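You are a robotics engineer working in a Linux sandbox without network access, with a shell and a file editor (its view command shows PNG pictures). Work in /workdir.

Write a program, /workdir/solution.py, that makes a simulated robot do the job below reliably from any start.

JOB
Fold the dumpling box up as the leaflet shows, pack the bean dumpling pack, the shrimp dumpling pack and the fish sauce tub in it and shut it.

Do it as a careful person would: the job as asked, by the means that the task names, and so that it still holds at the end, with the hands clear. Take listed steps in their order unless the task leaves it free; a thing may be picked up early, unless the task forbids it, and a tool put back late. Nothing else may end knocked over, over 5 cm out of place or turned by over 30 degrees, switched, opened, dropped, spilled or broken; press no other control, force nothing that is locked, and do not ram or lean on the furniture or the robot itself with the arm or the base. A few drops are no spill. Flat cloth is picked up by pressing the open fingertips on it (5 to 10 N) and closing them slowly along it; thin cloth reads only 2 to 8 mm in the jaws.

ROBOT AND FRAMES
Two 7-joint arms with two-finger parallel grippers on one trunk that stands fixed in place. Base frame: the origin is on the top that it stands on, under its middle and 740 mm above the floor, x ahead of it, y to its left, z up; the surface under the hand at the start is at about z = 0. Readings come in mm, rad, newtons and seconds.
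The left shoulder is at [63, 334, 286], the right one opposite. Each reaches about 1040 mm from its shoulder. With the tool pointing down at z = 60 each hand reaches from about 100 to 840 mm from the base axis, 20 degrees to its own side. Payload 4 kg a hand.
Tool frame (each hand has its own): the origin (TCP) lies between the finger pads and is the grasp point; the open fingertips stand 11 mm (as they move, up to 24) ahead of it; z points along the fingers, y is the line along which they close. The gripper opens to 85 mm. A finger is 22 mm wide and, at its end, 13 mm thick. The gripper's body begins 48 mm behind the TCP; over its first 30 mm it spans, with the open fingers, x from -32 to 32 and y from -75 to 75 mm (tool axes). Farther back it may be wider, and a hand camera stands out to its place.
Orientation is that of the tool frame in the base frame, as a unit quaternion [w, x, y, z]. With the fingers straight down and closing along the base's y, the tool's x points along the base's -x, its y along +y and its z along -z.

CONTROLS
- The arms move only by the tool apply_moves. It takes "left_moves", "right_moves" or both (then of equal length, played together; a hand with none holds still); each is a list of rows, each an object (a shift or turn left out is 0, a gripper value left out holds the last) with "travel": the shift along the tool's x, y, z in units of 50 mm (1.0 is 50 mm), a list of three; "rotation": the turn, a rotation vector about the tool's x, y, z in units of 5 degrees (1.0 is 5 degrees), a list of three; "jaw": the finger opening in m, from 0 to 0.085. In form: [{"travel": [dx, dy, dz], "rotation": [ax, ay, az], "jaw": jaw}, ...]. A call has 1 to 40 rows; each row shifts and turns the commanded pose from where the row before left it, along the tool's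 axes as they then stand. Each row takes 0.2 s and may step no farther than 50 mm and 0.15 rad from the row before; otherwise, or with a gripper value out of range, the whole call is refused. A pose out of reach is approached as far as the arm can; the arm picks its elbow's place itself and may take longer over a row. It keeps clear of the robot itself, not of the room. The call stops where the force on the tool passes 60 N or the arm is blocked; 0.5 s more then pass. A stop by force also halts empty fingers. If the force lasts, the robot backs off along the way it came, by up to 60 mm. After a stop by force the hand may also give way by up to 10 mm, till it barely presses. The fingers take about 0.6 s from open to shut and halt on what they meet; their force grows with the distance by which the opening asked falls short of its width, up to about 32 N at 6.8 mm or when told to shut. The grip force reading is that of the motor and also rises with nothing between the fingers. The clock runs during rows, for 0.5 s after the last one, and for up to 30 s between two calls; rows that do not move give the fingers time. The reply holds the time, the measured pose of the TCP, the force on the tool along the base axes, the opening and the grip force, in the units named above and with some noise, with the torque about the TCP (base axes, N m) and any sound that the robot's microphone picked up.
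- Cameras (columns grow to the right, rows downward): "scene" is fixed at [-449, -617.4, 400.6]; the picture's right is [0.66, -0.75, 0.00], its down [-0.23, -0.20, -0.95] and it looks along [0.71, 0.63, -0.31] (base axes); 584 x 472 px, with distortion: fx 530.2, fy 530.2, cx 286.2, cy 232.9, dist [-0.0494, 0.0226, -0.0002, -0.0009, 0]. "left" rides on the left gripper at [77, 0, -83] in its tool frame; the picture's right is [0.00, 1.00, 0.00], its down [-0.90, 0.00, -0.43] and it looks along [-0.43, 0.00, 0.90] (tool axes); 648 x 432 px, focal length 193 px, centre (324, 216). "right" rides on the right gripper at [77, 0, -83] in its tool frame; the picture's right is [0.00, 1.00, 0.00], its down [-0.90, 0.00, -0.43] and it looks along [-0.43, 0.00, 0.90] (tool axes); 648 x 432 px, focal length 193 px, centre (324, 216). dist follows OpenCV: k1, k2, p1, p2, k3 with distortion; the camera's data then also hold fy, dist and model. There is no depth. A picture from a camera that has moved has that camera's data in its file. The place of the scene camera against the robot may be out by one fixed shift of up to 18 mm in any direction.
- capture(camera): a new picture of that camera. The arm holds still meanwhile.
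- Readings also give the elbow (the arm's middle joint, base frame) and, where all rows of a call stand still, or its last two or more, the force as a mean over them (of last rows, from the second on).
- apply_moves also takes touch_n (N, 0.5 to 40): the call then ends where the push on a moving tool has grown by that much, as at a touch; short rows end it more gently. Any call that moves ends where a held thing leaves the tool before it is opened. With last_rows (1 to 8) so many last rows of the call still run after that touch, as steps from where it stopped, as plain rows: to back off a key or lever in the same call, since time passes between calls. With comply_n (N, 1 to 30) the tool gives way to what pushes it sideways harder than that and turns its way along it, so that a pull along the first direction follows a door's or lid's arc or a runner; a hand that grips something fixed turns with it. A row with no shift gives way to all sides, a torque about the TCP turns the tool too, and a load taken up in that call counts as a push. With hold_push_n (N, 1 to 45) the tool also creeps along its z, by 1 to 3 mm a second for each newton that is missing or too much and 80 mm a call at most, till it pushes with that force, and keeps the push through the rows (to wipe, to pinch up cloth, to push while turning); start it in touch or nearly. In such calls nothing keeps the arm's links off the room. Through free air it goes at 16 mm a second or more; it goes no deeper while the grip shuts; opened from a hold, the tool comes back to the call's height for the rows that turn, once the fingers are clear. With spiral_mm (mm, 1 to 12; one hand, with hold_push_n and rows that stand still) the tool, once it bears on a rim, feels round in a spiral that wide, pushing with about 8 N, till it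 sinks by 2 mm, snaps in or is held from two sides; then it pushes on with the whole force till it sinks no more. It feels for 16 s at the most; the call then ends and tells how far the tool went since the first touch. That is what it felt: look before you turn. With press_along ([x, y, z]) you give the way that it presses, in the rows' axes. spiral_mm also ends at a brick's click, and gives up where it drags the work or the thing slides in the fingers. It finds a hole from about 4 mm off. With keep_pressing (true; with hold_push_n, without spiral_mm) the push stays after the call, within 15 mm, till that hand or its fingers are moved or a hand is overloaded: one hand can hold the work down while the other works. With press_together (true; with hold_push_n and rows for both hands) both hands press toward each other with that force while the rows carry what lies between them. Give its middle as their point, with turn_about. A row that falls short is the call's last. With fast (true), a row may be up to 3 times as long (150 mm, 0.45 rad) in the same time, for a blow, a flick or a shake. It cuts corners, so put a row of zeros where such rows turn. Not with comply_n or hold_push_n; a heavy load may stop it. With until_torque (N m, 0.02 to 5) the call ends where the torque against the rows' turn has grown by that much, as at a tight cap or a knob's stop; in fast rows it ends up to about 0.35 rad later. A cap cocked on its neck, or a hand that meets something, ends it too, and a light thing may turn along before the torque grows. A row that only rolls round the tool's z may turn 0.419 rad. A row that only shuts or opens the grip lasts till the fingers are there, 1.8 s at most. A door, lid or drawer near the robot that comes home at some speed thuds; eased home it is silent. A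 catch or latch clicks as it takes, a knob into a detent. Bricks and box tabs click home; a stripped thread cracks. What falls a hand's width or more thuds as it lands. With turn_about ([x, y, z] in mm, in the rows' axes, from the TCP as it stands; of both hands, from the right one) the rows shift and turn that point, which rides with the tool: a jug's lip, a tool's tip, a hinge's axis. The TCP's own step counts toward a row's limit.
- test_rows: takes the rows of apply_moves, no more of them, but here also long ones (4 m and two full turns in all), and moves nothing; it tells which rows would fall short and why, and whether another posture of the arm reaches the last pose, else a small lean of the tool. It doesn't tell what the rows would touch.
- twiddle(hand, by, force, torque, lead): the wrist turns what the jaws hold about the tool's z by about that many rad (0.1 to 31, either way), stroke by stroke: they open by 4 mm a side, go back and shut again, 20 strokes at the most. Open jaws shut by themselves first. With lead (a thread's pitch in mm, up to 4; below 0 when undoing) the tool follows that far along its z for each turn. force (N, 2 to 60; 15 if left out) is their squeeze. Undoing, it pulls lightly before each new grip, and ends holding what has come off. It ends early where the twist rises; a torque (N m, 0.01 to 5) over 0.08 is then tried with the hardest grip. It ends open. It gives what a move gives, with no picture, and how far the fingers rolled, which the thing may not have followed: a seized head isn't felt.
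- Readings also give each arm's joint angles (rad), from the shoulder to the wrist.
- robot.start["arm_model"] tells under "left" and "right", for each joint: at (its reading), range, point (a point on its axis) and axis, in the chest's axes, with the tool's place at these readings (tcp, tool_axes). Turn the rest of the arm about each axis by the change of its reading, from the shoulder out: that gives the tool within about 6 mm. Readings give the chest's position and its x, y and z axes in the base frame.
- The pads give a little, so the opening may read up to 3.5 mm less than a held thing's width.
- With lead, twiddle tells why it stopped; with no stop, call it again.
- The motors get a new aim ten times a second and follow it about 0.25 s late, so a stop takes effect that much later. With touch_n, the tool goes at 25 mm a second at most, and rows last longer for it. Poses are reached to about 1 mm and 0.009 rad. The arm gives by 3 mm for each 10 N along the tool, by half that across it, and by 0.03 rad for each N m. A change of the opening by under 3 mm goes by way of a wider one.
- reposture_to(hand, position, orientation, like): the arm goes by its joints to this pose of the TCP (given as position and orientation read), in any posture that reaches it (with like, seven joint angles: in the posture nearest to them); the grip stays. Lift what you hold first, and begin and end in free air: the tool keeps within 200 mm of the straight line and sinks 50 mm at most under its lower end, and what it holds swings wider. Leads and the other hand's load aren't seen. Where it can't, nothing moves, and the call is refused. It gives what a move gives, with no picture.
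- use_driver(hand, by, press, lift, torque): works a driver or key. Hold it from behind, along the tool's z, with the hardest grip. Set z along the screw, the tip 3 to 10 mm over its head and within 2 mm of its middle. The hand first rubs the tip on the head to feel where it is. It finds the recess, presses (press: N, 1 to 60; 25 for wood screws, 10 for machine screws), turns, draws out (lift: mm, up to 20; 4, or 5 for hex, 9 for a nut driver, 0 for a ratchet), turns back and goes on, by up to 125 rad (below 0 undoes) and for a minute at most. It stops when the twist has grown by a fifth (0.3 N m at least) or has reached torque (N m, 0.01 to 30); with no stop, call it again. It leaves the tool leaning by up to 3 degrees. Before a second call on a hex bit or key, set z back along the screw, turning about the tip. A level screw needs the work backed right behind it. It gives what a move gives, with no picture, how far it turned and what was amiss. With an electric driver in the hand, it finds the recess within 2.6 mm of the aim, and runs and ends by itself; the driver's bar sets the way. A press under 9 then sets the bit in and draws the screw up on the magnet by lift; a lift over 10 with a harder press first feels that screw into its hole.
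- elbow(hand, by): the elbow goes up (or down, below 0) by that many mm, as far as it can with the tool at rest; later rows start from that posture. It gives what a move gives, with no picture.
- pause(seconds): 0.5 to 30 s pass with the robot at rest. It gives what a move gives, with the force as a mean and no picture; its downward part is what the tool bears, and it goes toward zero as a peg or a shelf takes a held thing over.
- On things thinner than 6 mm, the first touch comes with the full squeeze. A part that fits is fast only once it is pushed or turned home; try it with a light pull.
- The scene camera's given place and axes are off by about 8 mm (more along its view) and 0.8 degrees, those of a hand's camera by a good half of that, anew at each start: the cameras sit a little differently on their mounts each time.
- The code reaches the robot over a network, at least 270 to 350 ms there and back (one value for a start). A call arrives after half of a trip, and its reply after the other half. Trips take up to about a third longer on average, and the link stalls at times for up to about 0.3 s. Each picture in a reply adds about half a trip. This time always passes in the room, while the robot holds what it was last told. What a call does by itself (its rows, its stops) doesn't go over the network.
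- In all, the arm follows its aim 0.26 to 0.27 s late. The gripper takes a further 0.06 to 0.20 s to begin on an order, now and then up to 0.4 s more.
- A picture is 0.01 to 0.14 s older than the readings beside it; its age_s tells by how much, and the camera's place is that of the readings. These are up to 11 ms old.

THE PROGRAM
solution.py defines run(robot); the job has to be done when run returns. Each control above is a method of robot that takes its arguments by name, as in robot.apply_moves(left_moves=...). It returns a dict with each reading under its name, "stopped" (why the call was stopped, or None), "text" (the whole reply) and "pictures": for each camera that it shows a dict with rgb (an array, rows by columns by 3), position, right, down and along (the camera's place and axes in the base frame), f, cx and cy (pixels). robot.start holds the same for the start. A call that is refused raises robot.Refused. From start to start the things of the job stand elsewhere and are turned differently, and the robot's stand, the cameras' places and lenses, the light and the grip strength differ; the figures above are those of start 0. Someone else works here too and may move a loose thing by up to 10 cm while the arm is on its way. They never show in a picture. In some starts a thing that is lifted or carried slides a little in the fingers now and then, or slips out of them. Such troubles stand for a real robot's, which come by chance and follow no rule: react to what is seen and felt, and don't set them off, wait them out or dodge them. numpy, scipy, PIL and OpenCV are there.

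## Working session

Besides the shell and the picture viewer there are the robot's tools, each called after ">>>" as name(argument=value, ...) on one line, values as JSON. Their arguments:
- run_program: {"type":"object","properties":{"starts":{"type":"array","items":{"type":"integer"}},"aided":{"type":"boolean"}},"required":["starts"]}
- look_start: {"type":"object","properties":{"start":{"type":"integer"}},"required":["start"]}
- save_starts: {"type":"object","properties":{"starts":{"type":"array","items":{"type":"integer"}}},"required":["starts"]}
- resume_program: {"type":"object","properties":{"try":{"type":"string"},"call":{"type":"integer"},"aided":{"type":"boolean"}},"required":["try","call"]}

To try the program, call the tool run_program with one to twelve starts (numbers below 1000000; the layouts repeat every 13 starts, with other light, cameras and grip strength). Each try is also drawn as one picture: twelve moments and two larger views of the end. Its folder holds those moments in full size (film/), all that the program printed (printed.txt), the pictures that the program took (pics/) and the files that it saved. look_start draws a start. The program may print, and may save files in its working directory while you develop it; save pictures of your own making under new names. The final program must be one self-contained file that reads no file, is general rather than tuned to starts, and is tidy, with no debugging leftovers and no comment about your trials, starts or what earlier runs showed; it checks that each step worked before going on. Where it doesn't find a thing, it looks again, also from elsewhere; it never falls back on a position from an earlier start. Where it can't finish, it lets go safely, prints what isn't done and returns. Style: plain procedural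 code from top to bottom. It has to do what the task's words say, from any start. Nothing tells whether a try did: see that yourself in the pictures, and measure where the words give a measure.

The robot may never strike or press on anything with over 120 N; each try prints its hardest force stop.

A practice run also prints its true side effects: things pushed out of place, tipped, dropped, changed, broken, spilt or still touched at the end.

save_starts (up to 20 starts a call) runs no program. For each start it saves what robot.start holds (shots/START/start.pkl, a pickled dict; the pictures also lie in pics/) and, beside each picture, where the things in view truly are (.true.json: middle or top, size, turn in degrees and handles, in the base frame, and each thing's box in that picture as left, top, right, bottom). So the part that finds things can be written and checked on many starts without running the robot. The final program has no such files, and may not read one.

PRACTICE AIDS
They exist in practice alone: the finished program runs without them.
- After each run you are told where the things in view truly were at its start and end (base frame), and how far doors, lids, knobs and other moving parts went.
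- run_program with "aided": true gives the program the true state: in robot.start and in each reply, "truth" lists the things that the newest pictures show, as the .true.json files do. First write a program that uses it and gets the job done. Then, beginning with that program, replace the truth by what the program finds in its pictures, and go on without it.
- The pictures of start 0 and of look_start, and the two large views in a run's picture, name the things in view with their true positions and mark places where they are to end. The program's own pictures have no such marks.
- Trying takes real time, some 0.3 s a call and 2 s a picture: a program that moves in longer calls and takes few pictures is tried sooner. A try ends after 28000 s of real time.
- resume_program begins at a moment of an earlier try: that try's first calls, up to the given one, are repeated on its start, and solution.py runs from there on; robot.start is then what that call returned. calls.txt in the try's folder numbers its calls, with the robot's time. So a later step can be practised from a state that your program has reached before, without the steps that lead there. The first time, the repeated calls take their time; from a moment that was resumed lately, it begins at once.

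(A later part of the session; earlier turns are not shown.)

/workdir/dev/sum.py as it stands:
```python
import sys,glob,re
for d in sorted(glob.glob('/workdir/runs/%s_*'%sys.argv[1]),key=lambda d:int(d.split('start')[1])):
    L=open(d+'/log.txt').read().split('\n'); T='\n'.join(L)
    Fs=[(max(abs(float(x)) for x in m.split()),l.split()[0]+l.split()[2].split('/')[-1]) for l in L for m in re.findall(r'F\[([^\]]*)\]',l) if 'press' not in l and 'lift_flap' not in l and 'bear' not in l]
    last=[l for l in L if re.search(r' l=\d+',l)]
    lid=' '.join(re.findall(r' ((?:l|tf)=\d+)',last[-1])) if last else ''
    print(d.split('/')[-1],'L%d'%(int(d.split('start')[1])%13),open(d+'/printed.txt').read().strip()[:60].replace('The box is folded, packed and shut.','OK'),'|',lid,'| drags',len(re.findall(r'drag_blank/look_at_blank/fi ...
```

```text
truly, at the start (base frame, mm): dumpling box middle [51.0, 159.0, 1.0], turned -54.0 degrees; bean dumpling pack middle [43.0, -212.0, 9.0], turned 77.0 degrees; shrimp dumpling pack middle [182.0, -133.0, 9.0], turned -177.0 degrees; fish sauce tub middle [148.0, -301.0, 9.0], turned 4.0 degrees; leaflet middle [364.0, -226.0, 133.0], turned -86.0 degrees; dumpling box right inner wall middle [163.0, 4.0, 1.0], turned to 0.0 degrees (shut 90.0, open 0.0); dumpling box right lid wing middle [253.0, 178.0, 1.0], turned to 0.0 degrees (shut 90.0, open 0.0); dumpling box right back ear middle [183.0, 123.0, 1.0], turned to 0.0 degrees (shut 90.0, open 0.0); dumpling box right wall top middle [142.0, 33.0, 1.0], turned to 0.0 degrees (shut 90.0, open 0.0); dumpling box right outer wall middle [121.0, 62.0, 1.0], turned to -0.0 degrees (shut 90.0, open 0.0)
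truly, at the end (base frame, mm): dumpling box left wall top middle [442.0, 425.0, 69.0], turned to 90.3 degrees (shut 90.0, open 0.0); dumpling box lid middle [445.0, 341.0, 69.0], turned to 90.4 degrees (shut 90.0, open 0.0); dumpling box left lid wing middle [443.0, 416.0, 43.0], turned to 96.2 degrees (shut 90.0, open 0.0); dumpling box tuck flap middle [392.0, 340.0, 37.0], turned to 89.2 degrees (shut 90.0, open 0.0); dumpling box front wall middle [390.0, 340.0, 35.0], turned to 89.4 degrees (shut 90.0, open 0.0); dumpling box left inner wall middle [442.0, 422.0, 36.0], turned to 89.1 degrees (shut 90.0, open 0.0); dumpling box left outer wall middle [442.0, 427.0, 35.0], turned to 89.6 degrees (shut 90.0, open 0.0); dumpling box right wall top middle [445.0, 257.0, 69.0], turned to 89.3 degrees (shut 90.0, open 0.0); dumpling box back wall middle [497.0, 342.0, 35.0], turned to 90.0 degrees (shut 90.0, open 0.0); dumpling box right lid wing middle [446.0, 266.0, 43.0], turned to 96.5 degrees (shut 90.0, open 0.0); dumpling box right inner wall middle [445.0, 260.0, 36.0], turned to 90.1 degrees (shut 90.0, open 0.0); dumpling box right outer wall middle [445.0, 255.0, 35.0], turned to 89.6 degrees (shut 90.0, open 0.0); leaflet middle [364.0, -226.0, 133.0], turned -86.0 degrees
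truly, parts that move: dumpling box right inner wall turns from 90 (shut) to 0 (open) degrees: 0 at the start, 0 to 107.3 on the way, 90.1 at the end; dumpling box right lid wing turns from 90 (shut) to 0 (open) degrees: 0 at the start, 0 to 172 on the way, 96.5 at the end; dumpling box right back ear turns from 90 (shut) to 0 (open) degrees: 0 at the start, 0 to 172 on the way, 89.6 at the end; dumpling box right wall top turns from 90 (shut) to 0 (open) degrees: 0 at the start, 0 to 102.8 on the way, 89.3 at the end; dumpling box right outer wall turns from 90 (shut) to 0 (open) degrees: -0 at the start, -0.4 to 90.4 on the way, 89.6 at the end; dumpling box right front ear turns from 90 (shut) to 0 (open) degrees: -0 at the start, -0 to 172.1 on the way, 89.7 at the end; dumpling box back wall turns from 90 (shut) to 0 (open) degrees: -0 at the start, -0.1 to 90.1 on the way, 90 at the end; dumpling box lid turns from 90 (shut) to 0 (open) degrees: -0 at the start, -1.5 to 90.4 on the way, 90.4 at the end
The box is folded, packed and shut.

start 31: the program ran to its end; ended at 907 s after 343 calls; force stops 0; side effects: none; picture: runs/056_start31/film.png
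truly, at the start (base frame, mm): dumpling box middle [178.0, 130.0, 1.0], turned -75.0 degrees; bean dumpling pack middle [21.0, -162.0, 9.0], turned 168.0 degrees; dumpling box inside top [181.0, 131.0, 2.0], turned -75.0 degrees; shrimp dumpling pack middle [146.0, -169.0, 9.0], turned 118.0 degrees; fish sauce tub middle [162.0, -319.0, 9.0], turned 122.0 degrees; leaflet middle [379.0, -280.0, 133.0], turned -95.0 degrees; dumpling box right lid wing middle [373.0, 76.0, 1.0], turned to 0.0 degrees (shut 90.0, open 0.0); dumpling box right back ear middle [288.0, 49.0, 1.0], turned to 0.0 degrees (shut 90.0, open 0.0); dumpling box lid middle [346.0, 176.0, 1.0], turned to -0.0 degrees (shut 90.0, open 0.0); dumpling box back wall middle [262.0, 153.0, 1.0], turned to -0.0 degrees (shut 90.0, open 0.0); dumpling box tuck flap middle [426.0, 197.0, 1.0], turned to -0.0 degrees (shut 90.0, open 0.0); dumpling box right outer wall middle [209.0, 14.0, 1.0], turned to -0.0 degrees (shut 90.0, open 0.0); dumpling box right wall top middle [218.0, -21.0, 1.0], turned to 0.0 degrees (shut 90.0, open 0.0); dumpling box right inner wall middle [228.0, -55.0, 1.0], turned to 0.0 degrees (shut 90.0, open 0.0); dumpling box left lid wing middle [319.0, 275.0, 1.0], turned to 0.0 degrees (shut 90.0, open 0.0); dumpling box left back ear middle [233.0, 256.0, 1.0], turned to 0.0 degrees (shut 90.0, open 0.0)
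truly, at the end (base frame, mm): dumpling box left wall top middle [442.0, 429.0, 69.0], turned to 89.7 degrees (shut 90.0, open 0.0); dumpling box lid middle [445.0, 345.0, 69.0], turned to 89.8 degrees (shut 90.0, open 0.0); dumpling box left lid wing middle [443.0, 419.0, 44.0], turned to 99.4 degrees (shut 90.0, open 0.0); dumpling box tuck flap middle [392.0, 344.0, 39.0], turned to 89.9 degrees (shut 90.0, open 0.0); dumpling box front wall middle [390.0, 344.0, 35.0], turned to 90.2 degrees (shut 90.0, open 0.0); dumpling box left inner wall middle [442.0, 426.0, 36.0], turned to 89.7 degrees (shut 90.0, open 0.0); dumpling box left outer wall middle [442.0, 431.0, 35.0], turned to 89.6 degrees (shut 90.0, open 0.0); dumpling box right wall top middle [445.0, 262.0, 69.0], turned to 88.0 degrees (shut 90.0, open 0.0); dumpling box back wall middle [497.0, 346.0, 35.0], turned to 90.0 degrees (shut 90.0, open 0.0); dumpling box right lid wing middle [446.0, 271.0, 44.0], turned to 96.3 degrees (shut 90.0, open 0.0); dumpling box right inner wall middle [445.0, 265.0, 36.0], turned to 91.4 degrees (shut 90.0, open 0.0); dumpling box right outer wall middle [445.0, 259.0, 35.0], turned to 89.6 degrees (shut 90.0, open 0.0)
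truly, parts that move: dumpling box right lid wing turns from 90 (shut) to 0 (open) degrees: 0 at the start, 0 to 172 on the way, 96.3 at the end; dumpling box right back ear turns from 90 (shut) to 0 (open) degrees: 0 at the start, 0 to 172 on the way, 89.6 at the end; dumpling box lid turns from 90 (shut) to 0 (open) degrees: -0 at the start, -2.4 to 89.8 on the way, 89.8 at the end; dumpling box back wall turns from 90 (shut) to 0 (open) degrees: -0 at the start, -0.1 to 90.8 on the way, 90 at the end; dumpling box tuck flap turns from 90 (shut) to 0 (open) degrees: -0 at the start, -0 to 113.1 on the way, 89.9 at the end; dumpling box right outer wall turns from 90 (shut) to 0 (open) degrees: -0 at the start, -0 to 90.4 on the way, 89.6 at the end; dumpling box right wall top turns from 90 (shut) to 0 (open) degrees: 0 at the start, 0 to 102.9 on the way, 88 at the end; dumpling box right inner wall turns from 90 (shut) to 0 (open) degrees: 0 at the start, 0 to 108.2 on the way, 91.4 at the end
The box is folded, packed and shut.

start 32: the program ran to its end; ended at 866 s after 334 calls; force stops 0; side effects: none; picture: runs/056_start32/film.png
truly, at the start (base frame, mm): dumpling box middle [188.0, 171.0, 1.0], turned -80.0 degrees; bean dumpling pack middle [177.0, -291.0, 9.0], turned 169.0 degrees; dumpling box inside top [192.0, 172.0, 2.0], turned -80.0 degrees; shrimp dumpling pack middle [179.0, -102.0, 9.0], turned 48.0 degrees; fish sauce tub middle [183.0, -201.0, 9.0], turned 3.0 degrees; leaflet middle [380.0, -281.0, 133.0], turned -92.0 degrees; dumpling box tuck flap middle [441.0, 215.0, 1.0], turned to -0.0 degrees (shut 90.0, open 0.0); dumpling box right lid wing middle [377.0, 99.0, 1.0], turned to 0.0 degrees (shut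 90.0, open 0.0); dumpling box lid middle [359.0, 201.0, 1.0], turned to -0.0 degrees (shut 90.0, open 0.0); dumpling box right back ear middle [290.0, 80.0, 1.0], turned to 0.0 degrees (shut 90.0, open 0.0); dumpling box back wall middle [274.0, 186.0, 1.0], turned to -0.0 degrees (shut 90.0, open 0.0); dumpling box left lid wing middle [342.0, 302.0, 1.0], turned to 0.0 degrees (shut 90.0, open 0.0); dumpling box right inner wall middle [220.0, -18.0, 1.0], turned to 0.0 degrees (shut 90.0, open 0.0); dumpling box left back ear middle [254.0, 291.0, 1.0], turned to 0.0 degrees (shut 90.0, open 0.0); dumpling box right wall top middle [214.0, 17.0, 1.0], turned to 0.0 degrees (shut 90.0, open 0.0); dumpling box right outer wall middle [208.0, 53.0, 1.0], turned to -0.0 degrees (shut 90.0, open 0.0)
truly, at the end (base frame, mm): dumpling box left wall top middle [437.0, 432.0, 69.0], turned to 90.0 degrees (shut 90.0, open 0.0); dumpling box lid middle [444.0, 348.0, 69.0], turned to 91.7 degrees (shut 90.0, open 0.0); dumpling box left lid wing middle [441.0, 423.0, 44.0], turned to 96.2 degrees (shut 90.0, open 0.0); dumpling box tuck flap middle [390.0, 347.0, 39.0], turned to 87.7 degrees (shut 90.0, open 0.0); dumpling box front wall middle [387.0, 347.0, 35.0], turned to 90.0 degrees (shut 90.0, open 0.0); dumpling box left inner wall middle [438.0, 429.0, 36.0], turned to 89.4 degrees (shut 90.0, open 0.0); dumpling box left outer wall middle [437.0, 434.0, 35.0], turned to 89.6 degrees (shut 90.0, open 0.0); dumpling box right wall top middle [443.0, 265.0, 69.0], turned to 88.2 degrees (shut 90.0, open 0.0); dumpling box back wall middle [495.0, 350.0, 35.0], turned to 87.8 degrees (shut 90.0, open 0.0); dumpling box right lid wing middle [445.0, 274.0, 44.0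], turned to 96.5 degrees (shut 90.0, open 0.0); dumpling box right inner wall middle [443.0, 267.0, 36.0], turned to 91.2 degrees (shut 90.0, open 0.0); dumpling box right outer wall middle [443.0, 262.0, 35.0], turned to 89.6 degrees (shut 90.0, open 0.0)
truly, parts that move: dumpling box tuck flap turns from 90 (shut) to 0 (open) degrees: -0 at the start, -0 to 113.3 on the way, 87.7 at the end; dumpling box right lid wing turns from 90 (shut) to 0 (open) degrees: 0 at the start, 0 to 172 on the way, 96.5 at the end; dumpling box lid turns from 90 (shut) to 0 (open) degrees: -0 at the start, -2.5 to 91.7 on the way, 91.7 at the end; dumpling box right back ear turns from 90 (shut) to 0 (open) degrees: 0 at the start, 0 to 172 on the way, 89.5 at the end; dumpling box back wall turns from 90 (shut) to 0 (open) degrees: -0 at the start, -0.1 to 90.1 on the way, 87.8 at the end; dumpling box left lid wing turns from 90 (shut) to 0 (open) degrees: 0 at the start, 0 to 172 on the way, 96.2 at the end; dumpling box right inner wall turns from 90 (shut) to 0 (open) degrees: 0 at the start, 0 to 107 on the way, 91.2 at the end; dumpling box left back ear turns from 90 (shut) to 0 (open) degrees: 0 at the start, 0 to 172 on the way, 89.5 at the end
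The box is folded, packed and shut.

start 33: the program ran to its end; ended at 846 s after 324 calls; force stops 0; side effects: none; picture: runs/056_start33/film.png
truly, at the start (base frame, mm): dumpling box middle [93.0, 166.0, 1.0], turned -87.0 degrees; bean dumpling pack middle [34.0, -218.0, 9.0], turned 121.0 degrees; dumpling box inside top [97.0, 166.0, 2.0], turned -87.0 degrees; shrimp dumpling pack middle [172.0, -230.0, 9.0], turned -20.0 degrees; fish sauce tub middle [198.0, -25.0, 9.0], turned -121.0 degrees; leaflet middle [355.0, -297.0, 133.0], turned -93.0 degrees; dumpling box tuck flap middle [350.0, 180.0, 1.0], turned to -0.0 degrees (shut 90.0, open 0.0); dumpling box lid middle [267.0, 175.0, 1.0], turned to -0.0 degrees (shut 90.0, open 0.0); dumpling box left lid wing middle [262.0, 278.0, 1.0], turned to 0.0 degrees (shut 90.0, open 0.0); dumpling box right lid wing middle [273.0, 72.0, 1.0], turned to 0.0 degrees (shut 90.0, open 0.0); dumpling box back wall middle [181.0, 171.0, 1.0], turned to -0.0 degrees (shut 90.0, open 0.0); dumpling box left back ear middle [173.0, 277.0, 1.0], turned to 0.0 degrees (shut 90.0, open 0.0); dumpling box right back ear middle [185.0, 64.0, 1.0], turned to 0.0 degrees (shut 90.0, open 0.0)
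truly, at the end (base frame, mm): dumpling box left wall top middle [440.0, 426.0, 69.0], turned to 91.5 degrees (shut 90.0, open 0.0); dumpling box lid middle [444.0, 343.0, 68.0], turned to 91.0 degrees (shut 90.0, open 0.0); dumpling box left lid wing middle [441.0, 417.0, 43.0], turned to 96.2 degrees (shut 90.0, open 0.0); dumpling box tuck flap middle [391.0, 341.0, 36.0], turned to 88.6 degrees (shut 90.0, open 0.0); dumpling box front wall middle [389.0, 341.0, 35.0], turned to 89.5 degrees (shut 90.0, open 0.0); dumpling box left inner wall middle [440.0, 423.0, 35.0], turned to 87.9 degrees (shut 90.0, open 0.0); dumpling box left outer wall middle [439.0, 429.0, 35.0], turned to 89.6 degrees (shut 90.0, open 0.0); dumpling box right wall top middle [445.0, 259.0, 69.0], turned to 89.5 degrees (shut 90.0, open 0.0); dumpling box back wall middle [496.0, 345.0, 35.0], turned to 90.0 degrees (shut 90.0, open 0.0); dumpling box right lid wing middle [446.0, 268.0, 43.0], turned to 96.5 degrees (shut 90.0, open 0.0); dumpling box right inner wall middle [445.0, 262.0, 36.0], turned to 89.9 degrees (shut 90.0, open 0.0); dumpling box right outer wall middle [446.0, 257.0, 35.0], turned to 89.6 degrees (shut 90.0, open 0.0)
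truly, parts that move: dumpling box tuck flap turns from 90 (shut) to 0 (open) degrees: -0 at the start, -0 to 113.3 on the way, 88.6 at the end; dumpling box lid turns from 90 (shut) to 0 (open) degrees: -0 at the start, -1.2 to 91 on the way, 91 at the end; dumpling box left lid wing turns from 90 (shut) to 0 (open) degrees: 0 at the start, 0 to 172 on the way, 96.2 at the end; dumpling box right lid wing turns from 90 (shut) to 0 (open) degrees: 0 at the start, 0 to 172 on the way, 96.5 at the end; dumpling box back wall turns from 90 (shut) to 0 (open) degrees: -0 at the start, -0.1 to 90.4 on the way, 90 at the end; dumpling box left back ear turns from 90 (shut) to 0 (open) degrees: 0 at the start, 0 to 172 on the way, 89.5 at the end; dumpling box right back ear turns from 90 (shut) to 0 (open) degrees: 0 at the start, 0 to 172 on the way, 89.5 at the end; dumpling box right inner wall turns from 90 (shut) to 0 (open) degrees: 0 at the start, -0.1 to 101.1 on the way, 89.9 at the end
The box is folded, packed and shut.

start 34: the program ran to its end; ended at 858 s after 327 calls; force stops 0; side effects: none; picture: runs/056_start34/film.png
truly, at the start (base frame, mm): dumpling box middle [74.0, 175.0, 1.0], turned -97.0 degrees; bean dumpling pack middle [161.0, -211.0, 9.0], turned 97.0 degrees; dumpling box inside top [78.0, 174.0, 2.0], turned -97.0 degrees; shrimp dumpling pack middle [18.0, -190.0, 9.0], turned 109.0 degrees; fish sauce tub middle [140.0, -99.0, 9.0], turned 84.0 degrees; dumpling box tuck flap middle [329.0, 142.0, 1.0], turned to -0.0 degrees (shut 90.0, open 0.0); leaflet middle [387.0, -250.0, 133.0], turned -93.0 degrees; dumpling box lid middle [247.0, 153.0, 1.0], turned to -0.0 degrees (shut 90.0, open 0.0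); dumpling box left lid wing middle [260.0, 255.0, 1.0], turned to 0.0 degrees (shut 90.0, open 0.0); dumpling box right lid wing middle [234.0, 50.0, 1.0], turned to 0.0 degrees (shut 90.0, open 0.0); dumpling box back wall middle [161.0, 164.0, 1.0], turned to -0.0 degrees (shut 90.0, open 0.0); dumpling box left back ear middle [173.0, 270.0, 1.0], turned to 0.0 degrees (shut 90.0, open 0.0); dumpling box right back ear middle [146.0, 58.0, 1.0], turned to 0.0 degrees (shut 90.0, open 0.0); dumpling box left outer wall middle [89.0, 294.0, 1.0], turned to -0.0 degrees (shut 90.0, open 0.0)
truly, at the end (base frame, mm): dumpling box left wall top middle [441.0, 429.0, 69.0], turned to 90.9 degrees (shut 90.0, open 0.0); dumpling box lid middle [445.0, 345.0, 69.0], turned to 91.3 degrees (shut 90.0, open 0.0); dumpling box left lid wing middle [443.0, 418.0, 43.0], turned to 99.6 degrees (shut 90.0, open 0.0); dumpling box tuck flap middle [392.0, 344.0, 37.0], turned to 88.3 degrees (shut 90.0, open 0.0); dumpling box front wall middle [389.0, 344.0, 35.0], turned to 90.3 degrees (shut 90.0, open 0.0); dumpling box left inner wall middle [441.0, 426.0, 36.0], turned to 88.5 degrees (shut 90.0, open 0.0); dumpling box left outer wall middle [440.0, 431.0, 35.0], turned to 89.6 degrees (shut 90.0, open 0.0); dumpling box right wall top middle [444.0, 261.0, 69.0], turned to 89.1 degrees (shut 90.0, open 0.0); dumpling box back wall middle [496.0, 346.0, 35.0], turned to 89.1 degrees (shut 90.0, open 0.0); dumpling box right lid wing middle [446.0, 270.0, 43.0], turned to 96.2 degrees (shut 90.0, open 0.0); dumpling box right inner wall middle [444.0, 264.0, 36.0], turned to 90.3 degrees (shut 90.0, open 0.0); dumpling box right outer wall middle [445.0, 259.0, 35.0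], turned to 89.6 degrees (shut 90.0, open 0.0); leaflet middle [387.0, -250.0, 133.0], turned -93.0 degrees
truly, parts that move: dumpling box tuck flap turns from 90 (shut) to 0 (open) degrees: -0 at the start, -0 to 113.1 on the way, 88.3 at the end; dumpling box lid turns from 90 (shut) to 0 (open) degrees: -0 at the start, -2.3 to 91.3 on the way, 91.3 at the end; dumpling box left lid wing turns from 90 (shut) to 0 (open) degrees: 0 at the start, 0 to 172 on the way, 99.6 at the end; dumpling box right lid wing turns from 90 (shut) to 0 (open) degrees: 0 at the start, 0 to 172 on the way, 96.2 at the end; dumpling box back wall turns from 90 (shut) to 0 (open) degrees: -0 at the start, -0 to 90.1 on the way, 89.1 at the end; dumpling box left back ear turns from 90 (shut) to 0 (open) degrees: 0 at the start, 0 to 172 on the way, 89.5 at the end; dumpling box right back ear turns from 90 (shut) to 0 (open) degrees: 0 at the start, 0 to 172 on the way, 89.5 at the end; dumpling box left outer wall turns from 90 (shut) to 0 (open) degrees: -0 at the start, -0 to 90.4 on the way, 89.6 at the end
The box is folded, packed and shut.

start 35: the program ran to its end; ended at 899 s after 349 calls; force stops 0; side effects: none; picture: runs/056_start35/film.png
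truly, at the start (base frame, mm): dumpling box middle [150.0, 163.0, 1.0], turned -70.0 degrees; bean dumpling pack middle [8.0, -183.0, 9.0], turned -171.0 degrees; dumpling box inside top [154.0, 164.0, 2.0], turned -70.0 degrees; shrimp dumpling pack middle [190.0, -103.0, 9.0], turned 21.0 degrees; fish sauce tub middle [102.0, -209.0, 9.0], turned 138.0 degrees; leaflet middle [370.0, -218.0, 133.0], turned -92.0 degrees; dumpling box tuck flap middle [391.0, 252.0, 1.0], turned to -0.0 degrees (shut 90.0, open 0.0); dumpling box right lid wing middle [349.0, 126.0, 1.0], turned to 0.0 degrees (shut 90.0, open 0.0); dumpling box lid middle [313.0, 223.0, 1.0], turned to -0.0 degrees (shut 90.0, open 0.0); dumpling box right back ear middle [268.0, 92.0, 1.0], turned to 0.0 degrees (shut 90.0, open 0.0); dumpling box back wall middle [232.0, 193.0, 1.0], turned to -0.0 degrees (shut 90.0, open 0.0); dumpling box left lid wing middle [278.0, 320.0, 1.0], turned to 0.0 degrees (shut 90.0, open 0.0); dumpling box left back ear middle [194.0, 293.0, 1.0], turned to 0.0 degrees (shut 90.0, open 0.0); dumpling box right outer wall middle [191.0, 50.0, 1.0], turned to -0.0 degrees (shut 90.0, open 0.0); dumpling box right wall top middle [204.0, 16.0, 1.0], turned to 0.0 degrees (shut 90.0, open 0.0); dumpling box right inner wall middle [216.0, -17.0, 1.0], turned to 0.0 degrees (shut 90.0, open 0.0)
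truly, at the end (base frame, mm): dumpling box left wall top middle [436.0, 427.0, 69.0], turned to 90.5 degrees (shut 90.0, open 0.0); dumpling box lid middle [443.0, 344.0, 69.0], turned to 92.1 degrees (shut 90.0, open 0.0); dumpling box left lid wing middle [440.0, 419.0, 43.0], turned to 95.8 degrees (shut 90.0, open 0.0); dumpling box tuck flap middle [390.0, 342.0, 38.0], turned to 87.3 degrees (shut 90.0, open 0.0); dumpling box front wall middle [386.0, 342.0, 35.0], turned to 90.2 degrees (shut 90.0, open 0.0); dumpling box left inner wall middle [436.0, 424.0, 36.0], turned to 88.9 degrees (shut 90.0, open 0.0); dumpling box left outer wall middle [436.0, 430.0, 35.0], turned to 89.6 degrees (shut 90.0, open 0.0); dumpling box right wall top middle [443.0, 260.0, 69.0], turned to 90.0 degrees (shut 90.0, open 0.0); dumpling box back wall middle [494.0, 346.0, 35.0], turned to 87.9 degrees (shut 90.0, open 0.0); dumpling box right lid wing middle [446.0, 269.0, 44.0], turned to 96.3 degrees (shut 90.0, open 0.0); dumpling box right inner wall middle [443.0, 263.0, 36.0], turned to 89.4 degrees (shut 90.0, open 0.0); dumpling box right outer wall middle [443.0, 258.0, 35.0], turned to 89.6 degrees (shut 90.0, open 0.0); leaflet middle [370.0, -218.0, 133.0], turned -92.0 degrees
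truly, parts that move: dumpling box tuck flap turns from 90 (shut) to 0 (open) degrees: -0 at the start, -0 to 113.3 on the way, 87.3 at the end; dumpling box right lid wing turns from 90 (shut) to 0 (open) degrees: 0 at the start, 0 to 172 on the way, 96.3 at the end; dumpling box lid turns from 90 (shut) to 0 (open) degrees: -0 at the start, -1.7 to 92.1 on the way, 92.1 at the end; dumpling box right back ear turns from 90 (shut) to 0 (open) degrees: 0 at the start, 0 to 172 on the way, 89.5 at the end; dumpling box back wall turns from 90 (shut) to 0 (open) degrees: -0 at the start, -0.1 to 90.1 on the way, 87.9 at the end; dumpling box left lid wing turns from 90 (shut) to 0 (open) degrees: 0 at the start, 0 to 172 on the way, 95.8 at the end; dumpling box left back ear turns from 90 (shut) to 0 (open) degrees: 0 at the start, 0 to 172 on the way, 89.5 at the end; dumpling box right outer wall turns from 90 (shut) to 0 (open) degrees: -0 at the start, -0 to 90.4 on the way, 89.6 at the end
The box is folded, packed and shut.

start 36: the program ran to its end; ended at 887 s after 342 calls; force stops 0; side effects: none; picture: runs/056_start36/film.png
truly, at the start (base frame, mm): dumpling box middle [144.0, 151.0, 1.0], turned -105.0 degrees; bean dumpling pack middle [27.0, -220.0, 9.0], turned -80.0 degrees; dumpling box inside top [147.0, 150.0, 2.0], turned -105.0 degrees; shrimp dumpling pack middle [147.0, -188.0, 9.0], turned 92.0 degrees; fish sauce tub middle [236.0, -163.0, 9.0], turned 120.0 degrees; leaflet middle [397.0, -276.0, 133.0], turned -90.0 degrees; dumpling box tuck flap middle [392.0, 84.0, 1.0], turned to -0.0 degrees (shut 90.0, open 0.0); dumpling box lid middle [311.0, 106.0, 1.0], turned to -0.0 degrees (shut 90.0,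 open 0.0); dumpling box left lid wing middle [339.0, 206.0, 1.0], turned to 0.0 degrees (shut 90.0, open 0.0); dumpling box right lid wing middle [285.0, 6.0, 1.0], turned to 0.0 degrees (shut 90.0, open 0.0); dumpling box back wall middle [228.0, 129.0, 1.0], turned to -0.0 degrees (shut 90.0, open 0.0); dumpling box left back ear middle [254.0, 232.0, 1.0], turned to 0.0 degrees (shut 90.0, open 0.0); dumpling box right back ear middle [199.0, 26.0, 1.0], turned to 0.0 degrees (shut 90.0, open 0.0); dumpling box left outer wall middle [175.0, 267.0, 1.0], turned to -0.0 degrees (shut 90.0, open 0.0); dumpling box right outer wall middle [112.0, 36.0, 1.0], turned to -0.0 degrees (shut 90.0, open 0.0); dumpling box left wall top middle [184.0, 302.0, 1.0], turned to 0.0 degrees (shut 90.0, open 0.0)
truly, at the end (base frame, mm): dumpling box left wall top middle [441.0, 432.0, 69.0], turned to 90.2 degrees (shut 90.0, open 0.0); dumpling box lid middle [444.0, 348.0, 69.0], turned to 89.8 degrees (shut 90.0, open 0.0); dumpling box left lid wing middle [442.0, 423.0, 44.0], turned to 96.0 degrees (shut 90.0, open 0.0); dumpling box tuck flap middle [392.0, 347.0, 39.0], turned to 89.9 degrees (shut 90.0, open 0.0); dumpling box front wall middle [390.0, 347.0, 35.0], turned to 90.0 degrees (shut 90.0, open 0.0); dumpling box left inner wall middle [441.0, 429.0, 36.0], turned to 89.2 degrees (shut 90.0, open 0.0); dumpling box left outer wall middle [441.0, 434.0, 35.0], turned to 89.6 degrees (shut 90.0, open 0.0); dumpling box right wall top middle [445.0, 264.0, 69.0], turned to 89.4 degrees (shut 90.0, open 0.0); dumpling box back wall middle [497.0, 350.0, 35.0], turned to 89.9 degrees (shut 90.0, open 0.0); dumpling box right lid wing middle [446.0, 273.0,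 44.0], turned to 96.1 degrees (shut 90.0, open 0.0); dumpling box right inner wall middle [445.0, 267.0, 36.0], turned to 90.0 degrees (shut 90.0, open 0.0); dumpling box right outer wall middle [445.0, 262.0, 35.0], turned to 89.6 degrees (shut 90.0, open 0.0)
truly, parts that move: dumpling box tuck flap turns from 90 (shut) to 0 (open) degrees: -0 at the start, -0 to 113.3 on the way, 89.9 at the end; dumpling box lid turns from 90 (shut) to 0 (open) degrees: -0 at the start, -1.8 to 89.8 on the way, 89.8 at the end; dumpling box left lid wing turns from 90 (shut) to 0 (open) degrees: 0 at the start, 0 to 172 on the way, 96 at the end; dumpling box right lid wing turns from 90 (shut) to 0 (open) degrees: 0 at the start, 0 to 172 on the way, 96.1 at the end; dumpling box back wall turns from 90 (shut) to 0 (open) degrees: -0 at the start, -0.1 to 90.2 on the way, 89.9 at the end; dumpling box left back ear turns from 90 (shut) to 0 (open) degrees: 0 at the start, 0 to 172 on the way, 89.5 at the end; dumpling box right back ear turns from 90 (shut) to 0 (open) degrees: 0 at the start, 0 to 172 on the way, 89.5 at the end; dumpling box left outer wall turns from 90 (shut) to 0 (open) degrees: -0 at the start, -0.2 to 90.4 on the way, 89.6 at the end
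The box is folded, packed and shut.

start 37: the program ran to its end; ended at 864 s after 327 calls; force stops 0; side effects: none; picture: runs/056_start37/film.png
truly, at the start (base frame, mm): dumpling box middle [188.0, 205.0, 1.0], turned -79.0 degrees; bean dumpling pack middle [66.0, -217.0, 9.0], turned 157.0 degrees; dumpling box inside top [192.0, 206.0, 2.0], turned -79.0 degrees; shrimp dumpling pack middle [113.0, -58.0, 9.0], turned 48.0 degrees; fish sauce tub middle [206.0, -122.0, 9.0], turned 9.0 degrees; leaflet middle [394.0, -143.0, 133.0], turned -91.0 degrees; dumpling box lid middle [359.0, 238.0, 1.0], turned to -0.0 degrees (shut 90.0, open 0.0); dumpling box tuck flap middle [441.0, 253.0, 1.0], turned to -0.0 degrees (shut 90.0, open 0.0); dumpling box left lid wing middle [340.0, 339.0, 1.0], turned to 0.0 degrees (shut 90.0, open 0.0); dumpling box right lid wing middle [379.0, 137.0, 1.0], turned to 0.0 degrees (shut 90.0, open 0.0); dumpling box back wall middle [274.0, 221.0, 1.0], turned to -0.0 degrees (shut 90.0, open 0.0); dumpling box left back ear middle [252.0, 326.0, 1.0], turned to 0.0 degrees (shut 90.0, open 0.0); dumpling box right back ear middle [293.0, 116.0, 1.0], turned to 0.0 degrees (shut 90.0, open 0.0); dumpling box right inner wall middle [225.0, 16.0, 1.0], turned to 0.0 degrees (shut 90.0, open 0.0); dumpling box right wall top middle [218.0, 51.0, 1.0], turned to 0.0 degrees (shut 90.0, open 0.0); dumpling box left outer wall middle [166.0, 323.0, 1.0], turned to -0.0 degrees (shut 90.0, open 0.0)
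truly, at the end (base frame, mm): dumpling box middle [443.0, 342.0, 1.0], turned -89.0 degrees; dumpling box left wall top middle [441.0, 426.0, 69.0], turned to 92.3 degrees (shut 90.0, open 0.0); dumpling box lid middle [445.0, 342.0, 68.0], turned to 91.4 degrees (shut 90.0, open 0.0); dumpling box left lid wing middle [443.0, 415.0, 43.0], turned to 99.6 degrees (shut 90.0, open 0.0); dumpling box tuck flap middle [392.0, 341.0, 37.0], turned to 88.2 degrees (shut 90.0, open 0.0); dumpling box front wall middle [390.0, 341.0, 35.0], turned to 90.4 degrees (shut 90.0, open 0.0); dumpling box left inner wall middle [441.0, 423.0, 35.0], turned to 87.1 degrees (shut 90.0, open 0.0); dumpling box left outer wall middle [441.0, 428.0, 35.0], turned to 89.6 degrees (shut 90.0, open 0.0); dumpling box right wall top middle [445.0, 258.0, 69.0], turned to 90.5 degrees (shut 90.0, open 0.0); dumpling box back wall middle [497.0, 343.0, 35.0], turned to 89.3 degrees (shut 90.0, open 0.0); dumpling box right lid wing middle [446.0, 269.0, 43.0], turned to 99.5 degrees (shut 90.0, open 0.0); dumpling box right inner wall middle [445.0, 261.0, 36.0], turned to 88.9 degrees (shut 90.0, open 0.0); dumpling box right outer wall middle [445.0, 256.0, 35.0], turned to 89.6 degrees (shut 90.0, open 0.0); leaflet middle [394.0, -143.0, 133.0], turned -91.0 degrees
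truly, parts that move: dumpling box lid turns from 90 (shut) to 0 (open) degrees: -0 at the start, -3.4 to 91.4 on the way, 91.4 at the end; dumpling box tuck flap turns from 90 (shut) to 0 (open) degrees: -0 at the start, -0 to 113.1 on the way, 88.2 at the end; dumpling box left lid wing turns from 90 (shut) to 0 (open) degrees: 0 at the start, 0 to 172 on the way, 99.6 at the end; dumpling box right lid wing turns from 90 (shut) to 0 (open) degrees: 0 at the start, 0 to 172 on the way, 99.5 at the end; dumpling box back wall turns from 90 (shut) to 0 (open) degrees: -0 at the start, -0.1 to 90.1 on the way, 89.3 at the end; dumpling box left back ear turns from 90 (shut) to 0 (open) degrees: 0 at the start, 0 to 172 on the way, 89.5 at the end; dumpling box right back ear turns from 90 (shut) to 0 (open) degrees: 0 at the start, 0 to 172 on the way, 89.5 at the end; dumpling box right inner wall turns from 90 (shut) to 0 (open) degrees: 0 at the start, 0 to 105 on the way, 88.9 at the end
The box is folded, packed and shut.

start 38: the program ran to its end; ended at 895 s after 341 calls; force stops 0; side effects: none; picture: runs/056_start38/film.png
truly, at the start (base frame, mm): dumpling box middle [103.0, 153.0, 1.0], turned -83.0 degrees; bean dumpling pack middle [156.0, -285.0, 9.0], turned -176.0 degrees; shrimp dumpling pack middle [110.0, -155.0, 9.0], turned -179.0 degrees; fish sauce tub middle [203.0, -127.0, 9.0], turned 0.0 degrees; leaflet middle [387.0, -228.0, 133.0], turned -89.0 degrees; dumpling box right lid wing middle [289.0, 73.0, 1.0], turned to 0.0 degrees (shut 90.0, open 0.0); dumpling box tuck flap middle [358.0, 186.0, 1.0], turned to -0.0 degrees (shut 90.0, open 0.0); dumpling box lid middle [276.0, 175.0, 1.0], turned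 to -0.0 degrees (shut 90.0, open 0.0); dumpling box right back ear middle [202.0, 58.0, 1.0], turned to 0.0 degrees (shut 90.0, open 0.0); dumpling box back wall middle [190.0, 164.0, 1.0], turned to -0.0 degrees (shut 90.0, open 0.0); dumpling box left lid wing middle [263.0, 277.0, 1.0], turned to 0.0 degrees (shut 90.0, open 0.0); dumpling box right outer wall middle [118.0, 34.0, 1.0], turned to -0.0 degrees (shut 90.0, open 0.0); dumpling box right wall top middle [123.0, -2.0, 1.0], turned to 0.0 degrees (shut 90.0, open 0.0); dumpling box right inner wall middle [127.0, -37.0, 1.0], turned to 0.0 degrees (shut 90.0, open 0.0); dumpling box left back ear middle [175.0, 270.0, 1.0], turned to 0.0 degrees (shut 90.0, open 0.0); dumpling box left outer wall middle [88.0, 272.0, 1.0], turned to -0.0 degrees (shut 90.0, open 0.0)
truly, at the end (base frame, mm): dumpling box middle [441.0, 346.0, 1.0], turned -88.0 degrees; dumpling box left wall top middle [438.0, 430.0, 69.0], turned to 90.3 degrees (shut 90.0, open 0.0); dumpling box lid middle [443.0, 346.0, 69.0], turned to 90.7 degrees (shut 90.0, open 0.0); dumpling box left lid wing middle [440.0, 418.0, 44.0], turned to 101.1 degrees (shut 90.0, open 0.0); dumpling box tuck flap middle [390.0, 344.0, 38.0], turned to 88.8 degrees (shut 90.0, open 0.0); dumpling box front wall middle [388.0, 344.0, 35.0], turned to 89.7 degrees (shut 90.0, open 0.0); dumpling box left inner wall middle [438.0, 427.0, 36.0], turned to 89.1 degrees (shut 90.0, open 0.0); dumpling box left outer wall middle [438.0, 432.0, 35.0], turned to 89.6 degrees (shut 90.0, open 0.0); dumpling box right wall top middle [445.0, 262.0, 69.0], turned to 89.1 degrees (shut 90.0, open 0.0); dumpling box back wall middle [495.0, 348.0, 35.0], turned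 to 89.3 degrees (shut 90.0, open 0.0); dumpling box right lid wing middle [446.0, 271.0, 44.0], turned to 96.0 degrees (shut 90.0, open 0.0); dumpling box right inner wall middle [444.0, 265.0, 36.0], turned to 90.3 degrees (shut 90.0, open 0.0); dumpling box right outer wall middle [445.0, 260.0, 35.0], turned to 89.6 degrees (shut 90.0, open 0.0); leaflet middle [387.0, -228.0, 133.0], turned -89.0 degrees
truly, parts that move: dumpling box right lid wing turns from 90 (shut) to 0 (open) degrees: 0 at the start, 0 to 172 on the way, 96 at the end; dumpling box tuck flap turns from 90 (shut) to 0 (open) degrees: -0 at the start, -0 to 113.1 on the way, 88.8 at the end; dumpling box lid turns from 90 (shut) to 0 (open) degrees: -0 at the start, -1.8 to 90.7 on the way, 90.7 at the end; dumpling box right back ear turns from 90 (shut) to 0 (open) degrees: 0 at the start, 0 to 172 on the way, 89.5 at the end; dumpling box back wall turns from 90 (shut) to 0 (open) degrees: -0 at the start, -0.1 to 90.1 on the way, 89.3 at the end; dumpling box left lid wing turns from 90 (shut) to 0 (open) degrees: 0 at the start, 0 to 172 on the way, 101.1 at the end; dumpling box right outer wall turns from 90 (shut) to 0 (open) degrees: -0 at the start, -0.3 to 90.4 on the way, 89.6 at the end; dumpling box right wall top turns from 90 (shut) to 0 (open) degrees: 0 at the start, 0 to 103 on the way, 89.1 at the end
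The box is folded, packed and shut.
```

```bash
cd /workdir && cp -r src tmp/src_056 && python3 dev/sum.py 056
```

```text
056_start27 L1 OK | l=91 tf=89 | drags 2 ears 2 clicks ['2', '2'] seat 0 slips 0 picks 3 wings 2 F [(10, '#170seat_tabs'), (12, '#37drag_blank')] SPIN WRIST raise_back_wall WRIST raise_back_wall/grip WRIST get_ready
056_start28 L2 OK | l=90 tf=90 | drags 2 ears 2 clicks ['2', '2'] seat 0 slips 0 picks 3 wings 2 F [(9, '#109raise_back_wall'), (11, '#36drag_blank')] SPIN WRIST raise_back_wall WRIST raise_back_wall/grip
056_start29 L3 OK | l=90 tf=89 | drags 2 ears 2 clicks ['2', '2'] seat 0 slips 2 picks 6 wings 2 F [(16, '#190seat_tabs'), (17, '#219seat_tabs')] SPIN WRIST raise_back_wall WRIST raise_back_wall/grip WRIST get_ready
056_start30 L4 OK | l=90 tf=89 | drags 2 ears 2 clicks ['2', '2'] seat 0 slips 0 picks 3 wings 2 F [(11, '#171seat_tabs'), (11, '#39drag_blank')] WRIST raise_back_wall WRIST raise_back_wall/grip WRIST get_ready
056_start31 L5 OK | l=90 tf=90 | drags 2 ears 2 clicks ['2', '2'] seat 0 slips 1 picks 4 wings 2 F [(12, '#199seat_tabs'), (13, '#170seat_tabs')] SPIN WRIST raise_back_wall WRIST raise_back_wall/grip
056_start32 L6 OK | l=92 tf=88 | drags 2 ears 2 clicks ['2', '2'] seat 0 slips 0 picks 3 wings 2 F [(12, '#180seat_tabs'), (14, '#209seat_tabs')] SPIN WRIST raise_back_wall WRIST raise_back_wall/grip WRIST get_ready
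056_start33 L7 OK | l=91 tf=89 | drags 2 ears 2 clicks ['2', '2'] seat 0 slips 0 picks 3 wings 2 F [(8, '#198seat_tabs'), (11, '#36drag_blank')] SPIN WRIST raise_back_wall WRIST raise_back_wall/grip WRIST get_ready
056_start34 L8 OK | l=91 tf=88 | drags 2 ears 2 clicks ['2', '2'] seat 0 slips 0 picks 3 wings 2 F [(11, '#200seat_tabs'), (11, '#171seat_tabs')] SPIN WRIST raise_back_wall WRIST raise_back_wall/grip WRIST get_ready
056_start35 L9 OK | l=92 tf=87 | drags 2 ears 2 clicks ['2', '2'] seat 0 slips 1 picks 4 wings 2 F [(11, '#176seat_tabs'), (12, '#205seat_tabs')] SPIN WRIST raise_back_wall WRIST raise_back_wall/grip WRIST get_ready
056_start36 L10 OK | l=90 tf=90 | drags 2 ears 2 clicks ['2', '2'] seat 0 slips 1 picks 4 wings 2 F [(12, '#169seat_tabs'), (12, '#36drag_blank')] SPIN WRIST raise_back_wall WRIST raise_back_wall/grip
056_start37 L11 OK | l=91 tf=88 | drags 2 ears 2 clicks ['2', '2'] seat 0 slips 0 picks 3 wings 2 F [(12, '#38drag_blank'), (12, '#199seat_tabs')] SPIN WRIST raise_back_wall WRIST raise_back_wall/grip
056_start38 L12 OK | l=91 tf=89 | drags 2 ears 2 clicks ['2', '2'] seat 0 slips 0 picks 4 wings 2 F [(9, '#106raise_back_wall'), (11, '#36drag_blank')] SPIN WRIST raise_back_wall WRIST raise_back_wall/grip WRIST get_ready
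```

View /workdir/runs/056_start29/film.png

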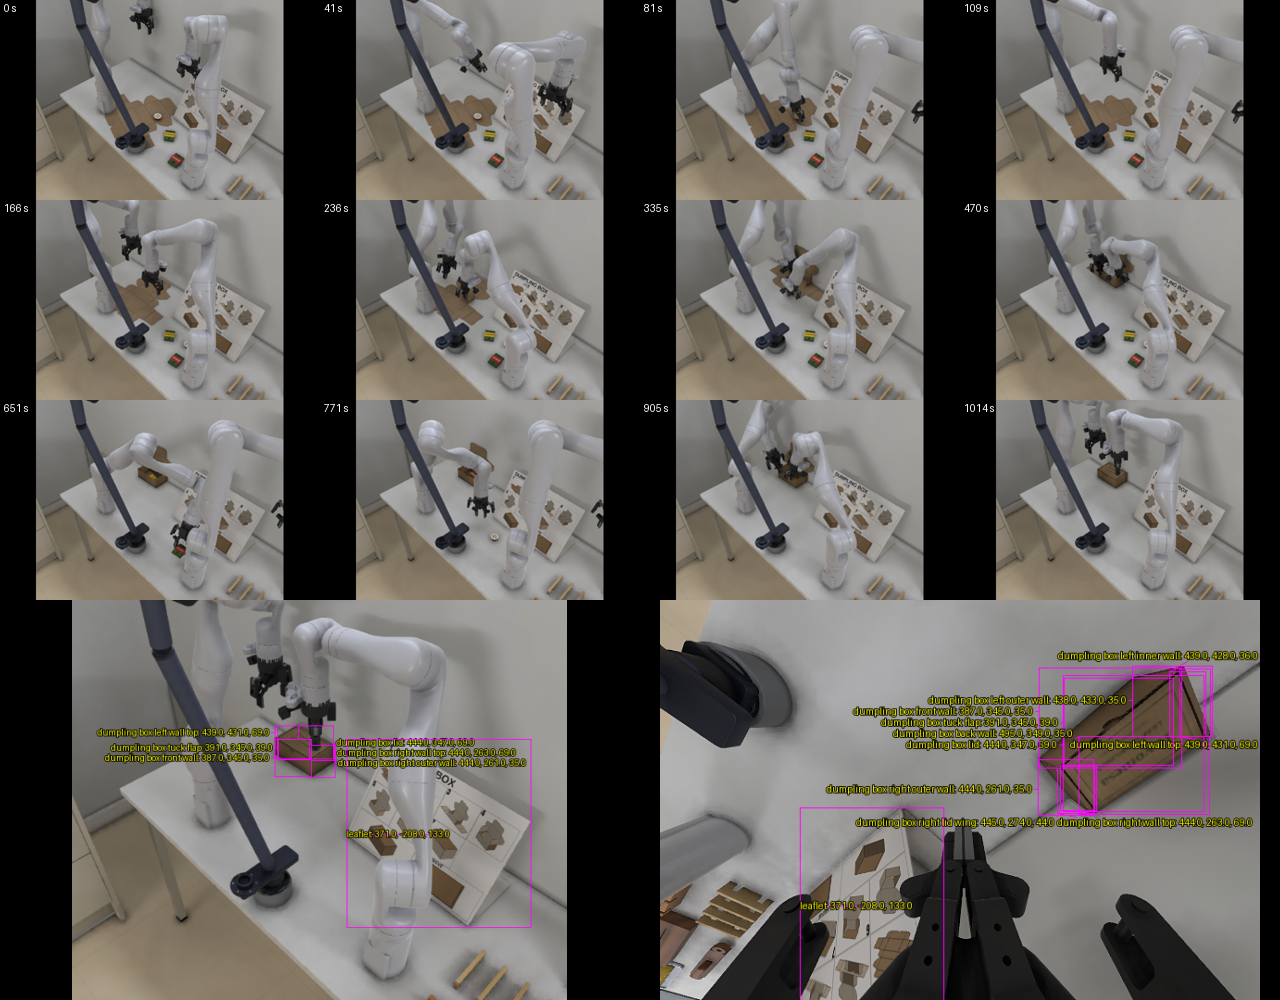

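```bash
cd /workdir; ls tmp | head -100; ls shots | head -30; ls pics
```

```text
a.png
b.png
dbg.py
dry_clear.py
dry_pack.py
feas.py
left_0.png
left_1.png
right_0.png
right_1.png
scene_0.png
scene_1.png
src_050
src_056
t1.py
t2.py
t3.py
tri.py
0
1
10
11
12
2
3
4
5
6
7
8
9
```

```bash
cd /workdir && ls start0/pics; ls runs | head -20; ls runs/056_start27 | head -80; cat shots/1/pics/000_scene.true.json | head -c 2500
```

```text
000_left.json
000_left.png
000_right.json
000_right.png
000_scene.json
000_scene.png
002_start0
003_start0
004_start0
005_start0
006_start0
007_start0
008_start0
009_start0
010_start0
011_start0
012_start0
013_start0
014_start0
015_start0
016_start0
017_start0
018_start0
019_start0
020_start4
021_start4
calls.txt
film
film.png
log.txt
p006.pkl
p008.pkl
p010.pkl
p015.pkl
p017.pkl
p029.pkl
p041.pkl
p066.pkl
p067.pkl
p093.pkl
p100.pkl
p137.pkl
p182.pkl
p206.pkl
p211.pkl
p213.pkl
p227.pkl
p231.pkl
p233.pkl
p247.pkl
p251.pkl
p253.pkl
p267.pkl
p269.pkl
p286.pkl
p302.pkl
p327.pkl
pics
printed.txt
solution.py
state_000.pkl
state_004.pkl
state_010.pkl
state_013.pkl
state_015.pkl
state_041.pkl
state_093.pkl
state_108.pkl
state_137.pkl
state_153.pkl
state_206.pkl
state_269.pkl
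state_302.pkl
state_311.pkl
{"time_s": 0.0, "things": [{"name": "dumpling box", "centre": [123.0, 165.0, 1.0], "size": [171.0, 107.0, 2.0], "yaw": -99.0, "tilt": 0, "foot_top_z": [0.0, 2.0], "box": [165, 215, 245, 257]}, {"name": "bean dumpling pack", "centre": [178.0, -255.0, 9.0], "size": [70.0, 54.0, 18.0], "yaw": 60.0, "tilt": 0, "foot_top_z": [0.0, 18.0]}, {"name": "dumpling box inside", "top": [127.0, 164.0, 2.0], "size": [132.0, 81.0], "yaw": -99.0}, {"name": "shrimp dumpling pack", "centre": [78.0, -226.0, 9.0], "size": [70.0, 54.0, 18.0], "yaw": 120.0, "tilt": 0, "foot_top_z": [0.0, 18.0], "box": [305, 330, 346, 362]}, {"name": "fish sauce tub", "centre": [164.0, -104.0, 9.0], "size": [44.0, 44.0, 18.0], "yaw": -105.0, "tilt": 0, "foot_top_z": [0.0, 18.0], "box": [294, 276, 316, 296]}, {"name": "leaflet", "centre": [355.0, -289.0, 133.0], "size": [420.0, 193.0, 265.0], "yaw": -95.0, "tilt": 0, "foot_top_z": [0.0, 265.0], "box": [326, 128, 587, 372]}, {"name": "dumpling box tuck flap", "centre": [377.0, 126.0, 1.0], "handles": [[400.0, 122.0, 1.0]], "moves": "turns", "axis": [-0.15, -0.99, 0.0], "pivot": [346.0, 130.0, 1.0], "now": -0.0, "shut_open": [90.0, 0.0], "box": [262, 186, 313, 219]}, {"name": "dumpling box left lid wing", "centre": [311.0, 240.0, 1.0], "handles": [[325.0, 265.0, 1.0]], "moves": "turns", "axis": [0.99, -0.15, 0.0], "pivot": [306.0, 215.0, 1.0], "now": 0.0, "shut_open": [90.0, 0.0], "box": [225, 185, 259, 206]}, {"name": "dumpling box lid", "centre": [295.0, 138.0, 1.0], "moves": "turns", "axis": [-0.15, -0.99, 0.0], "pivot": [243.0, 146.0, 1.0], "now": -0.0, "shut_open": [90.0, 0.0], "box": [228, 192, 299, 237]}, {"name": "dumpling box right lid wing", "centre": [280.0, 36.0, 1.0], "handles": [[285.0, 9.0, 1.0]], "moves": "turns", "axis":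 [-0.99, 0.15, 0.0], "pivot": [282.0, 62.0, 1.0], "now": 0.0, "shut_open": [90.0, 0.0], "box": [267, 220, 307, 242]}, {"name": "dumpling box back wall", "centre": [209.0, 151.0, 1.0], "moves": "turns", "axis": [-0.15, -0.99, 0.0], "pivot": [176.0, 157.0, 1.0], "now": -0.0, "shut_open": [90.0, 0.0], "box": [204, 205, 268, 251]}, {"name": "dumpling box left back ear", "centre": [224.0, 258.0, 1.0], "handles": [[223.0, 276.0, 1.0]], "moves": "turns", "axis": [0.99, -0.15, 0.0], "pivot": [223.0, 234.0, 1.0], "now": 0.0, "shut_open": [90.0, 0.0], "box": [195, 199, 226, 215]}, {"name": "dumpling box right back ear", "centre": [191.0, 46.0, 1.0], "handles": [[185.0, 29.0, 1.0]], "moves": "turns", "axis": [-0.99, 0.15, 0.0], 
```

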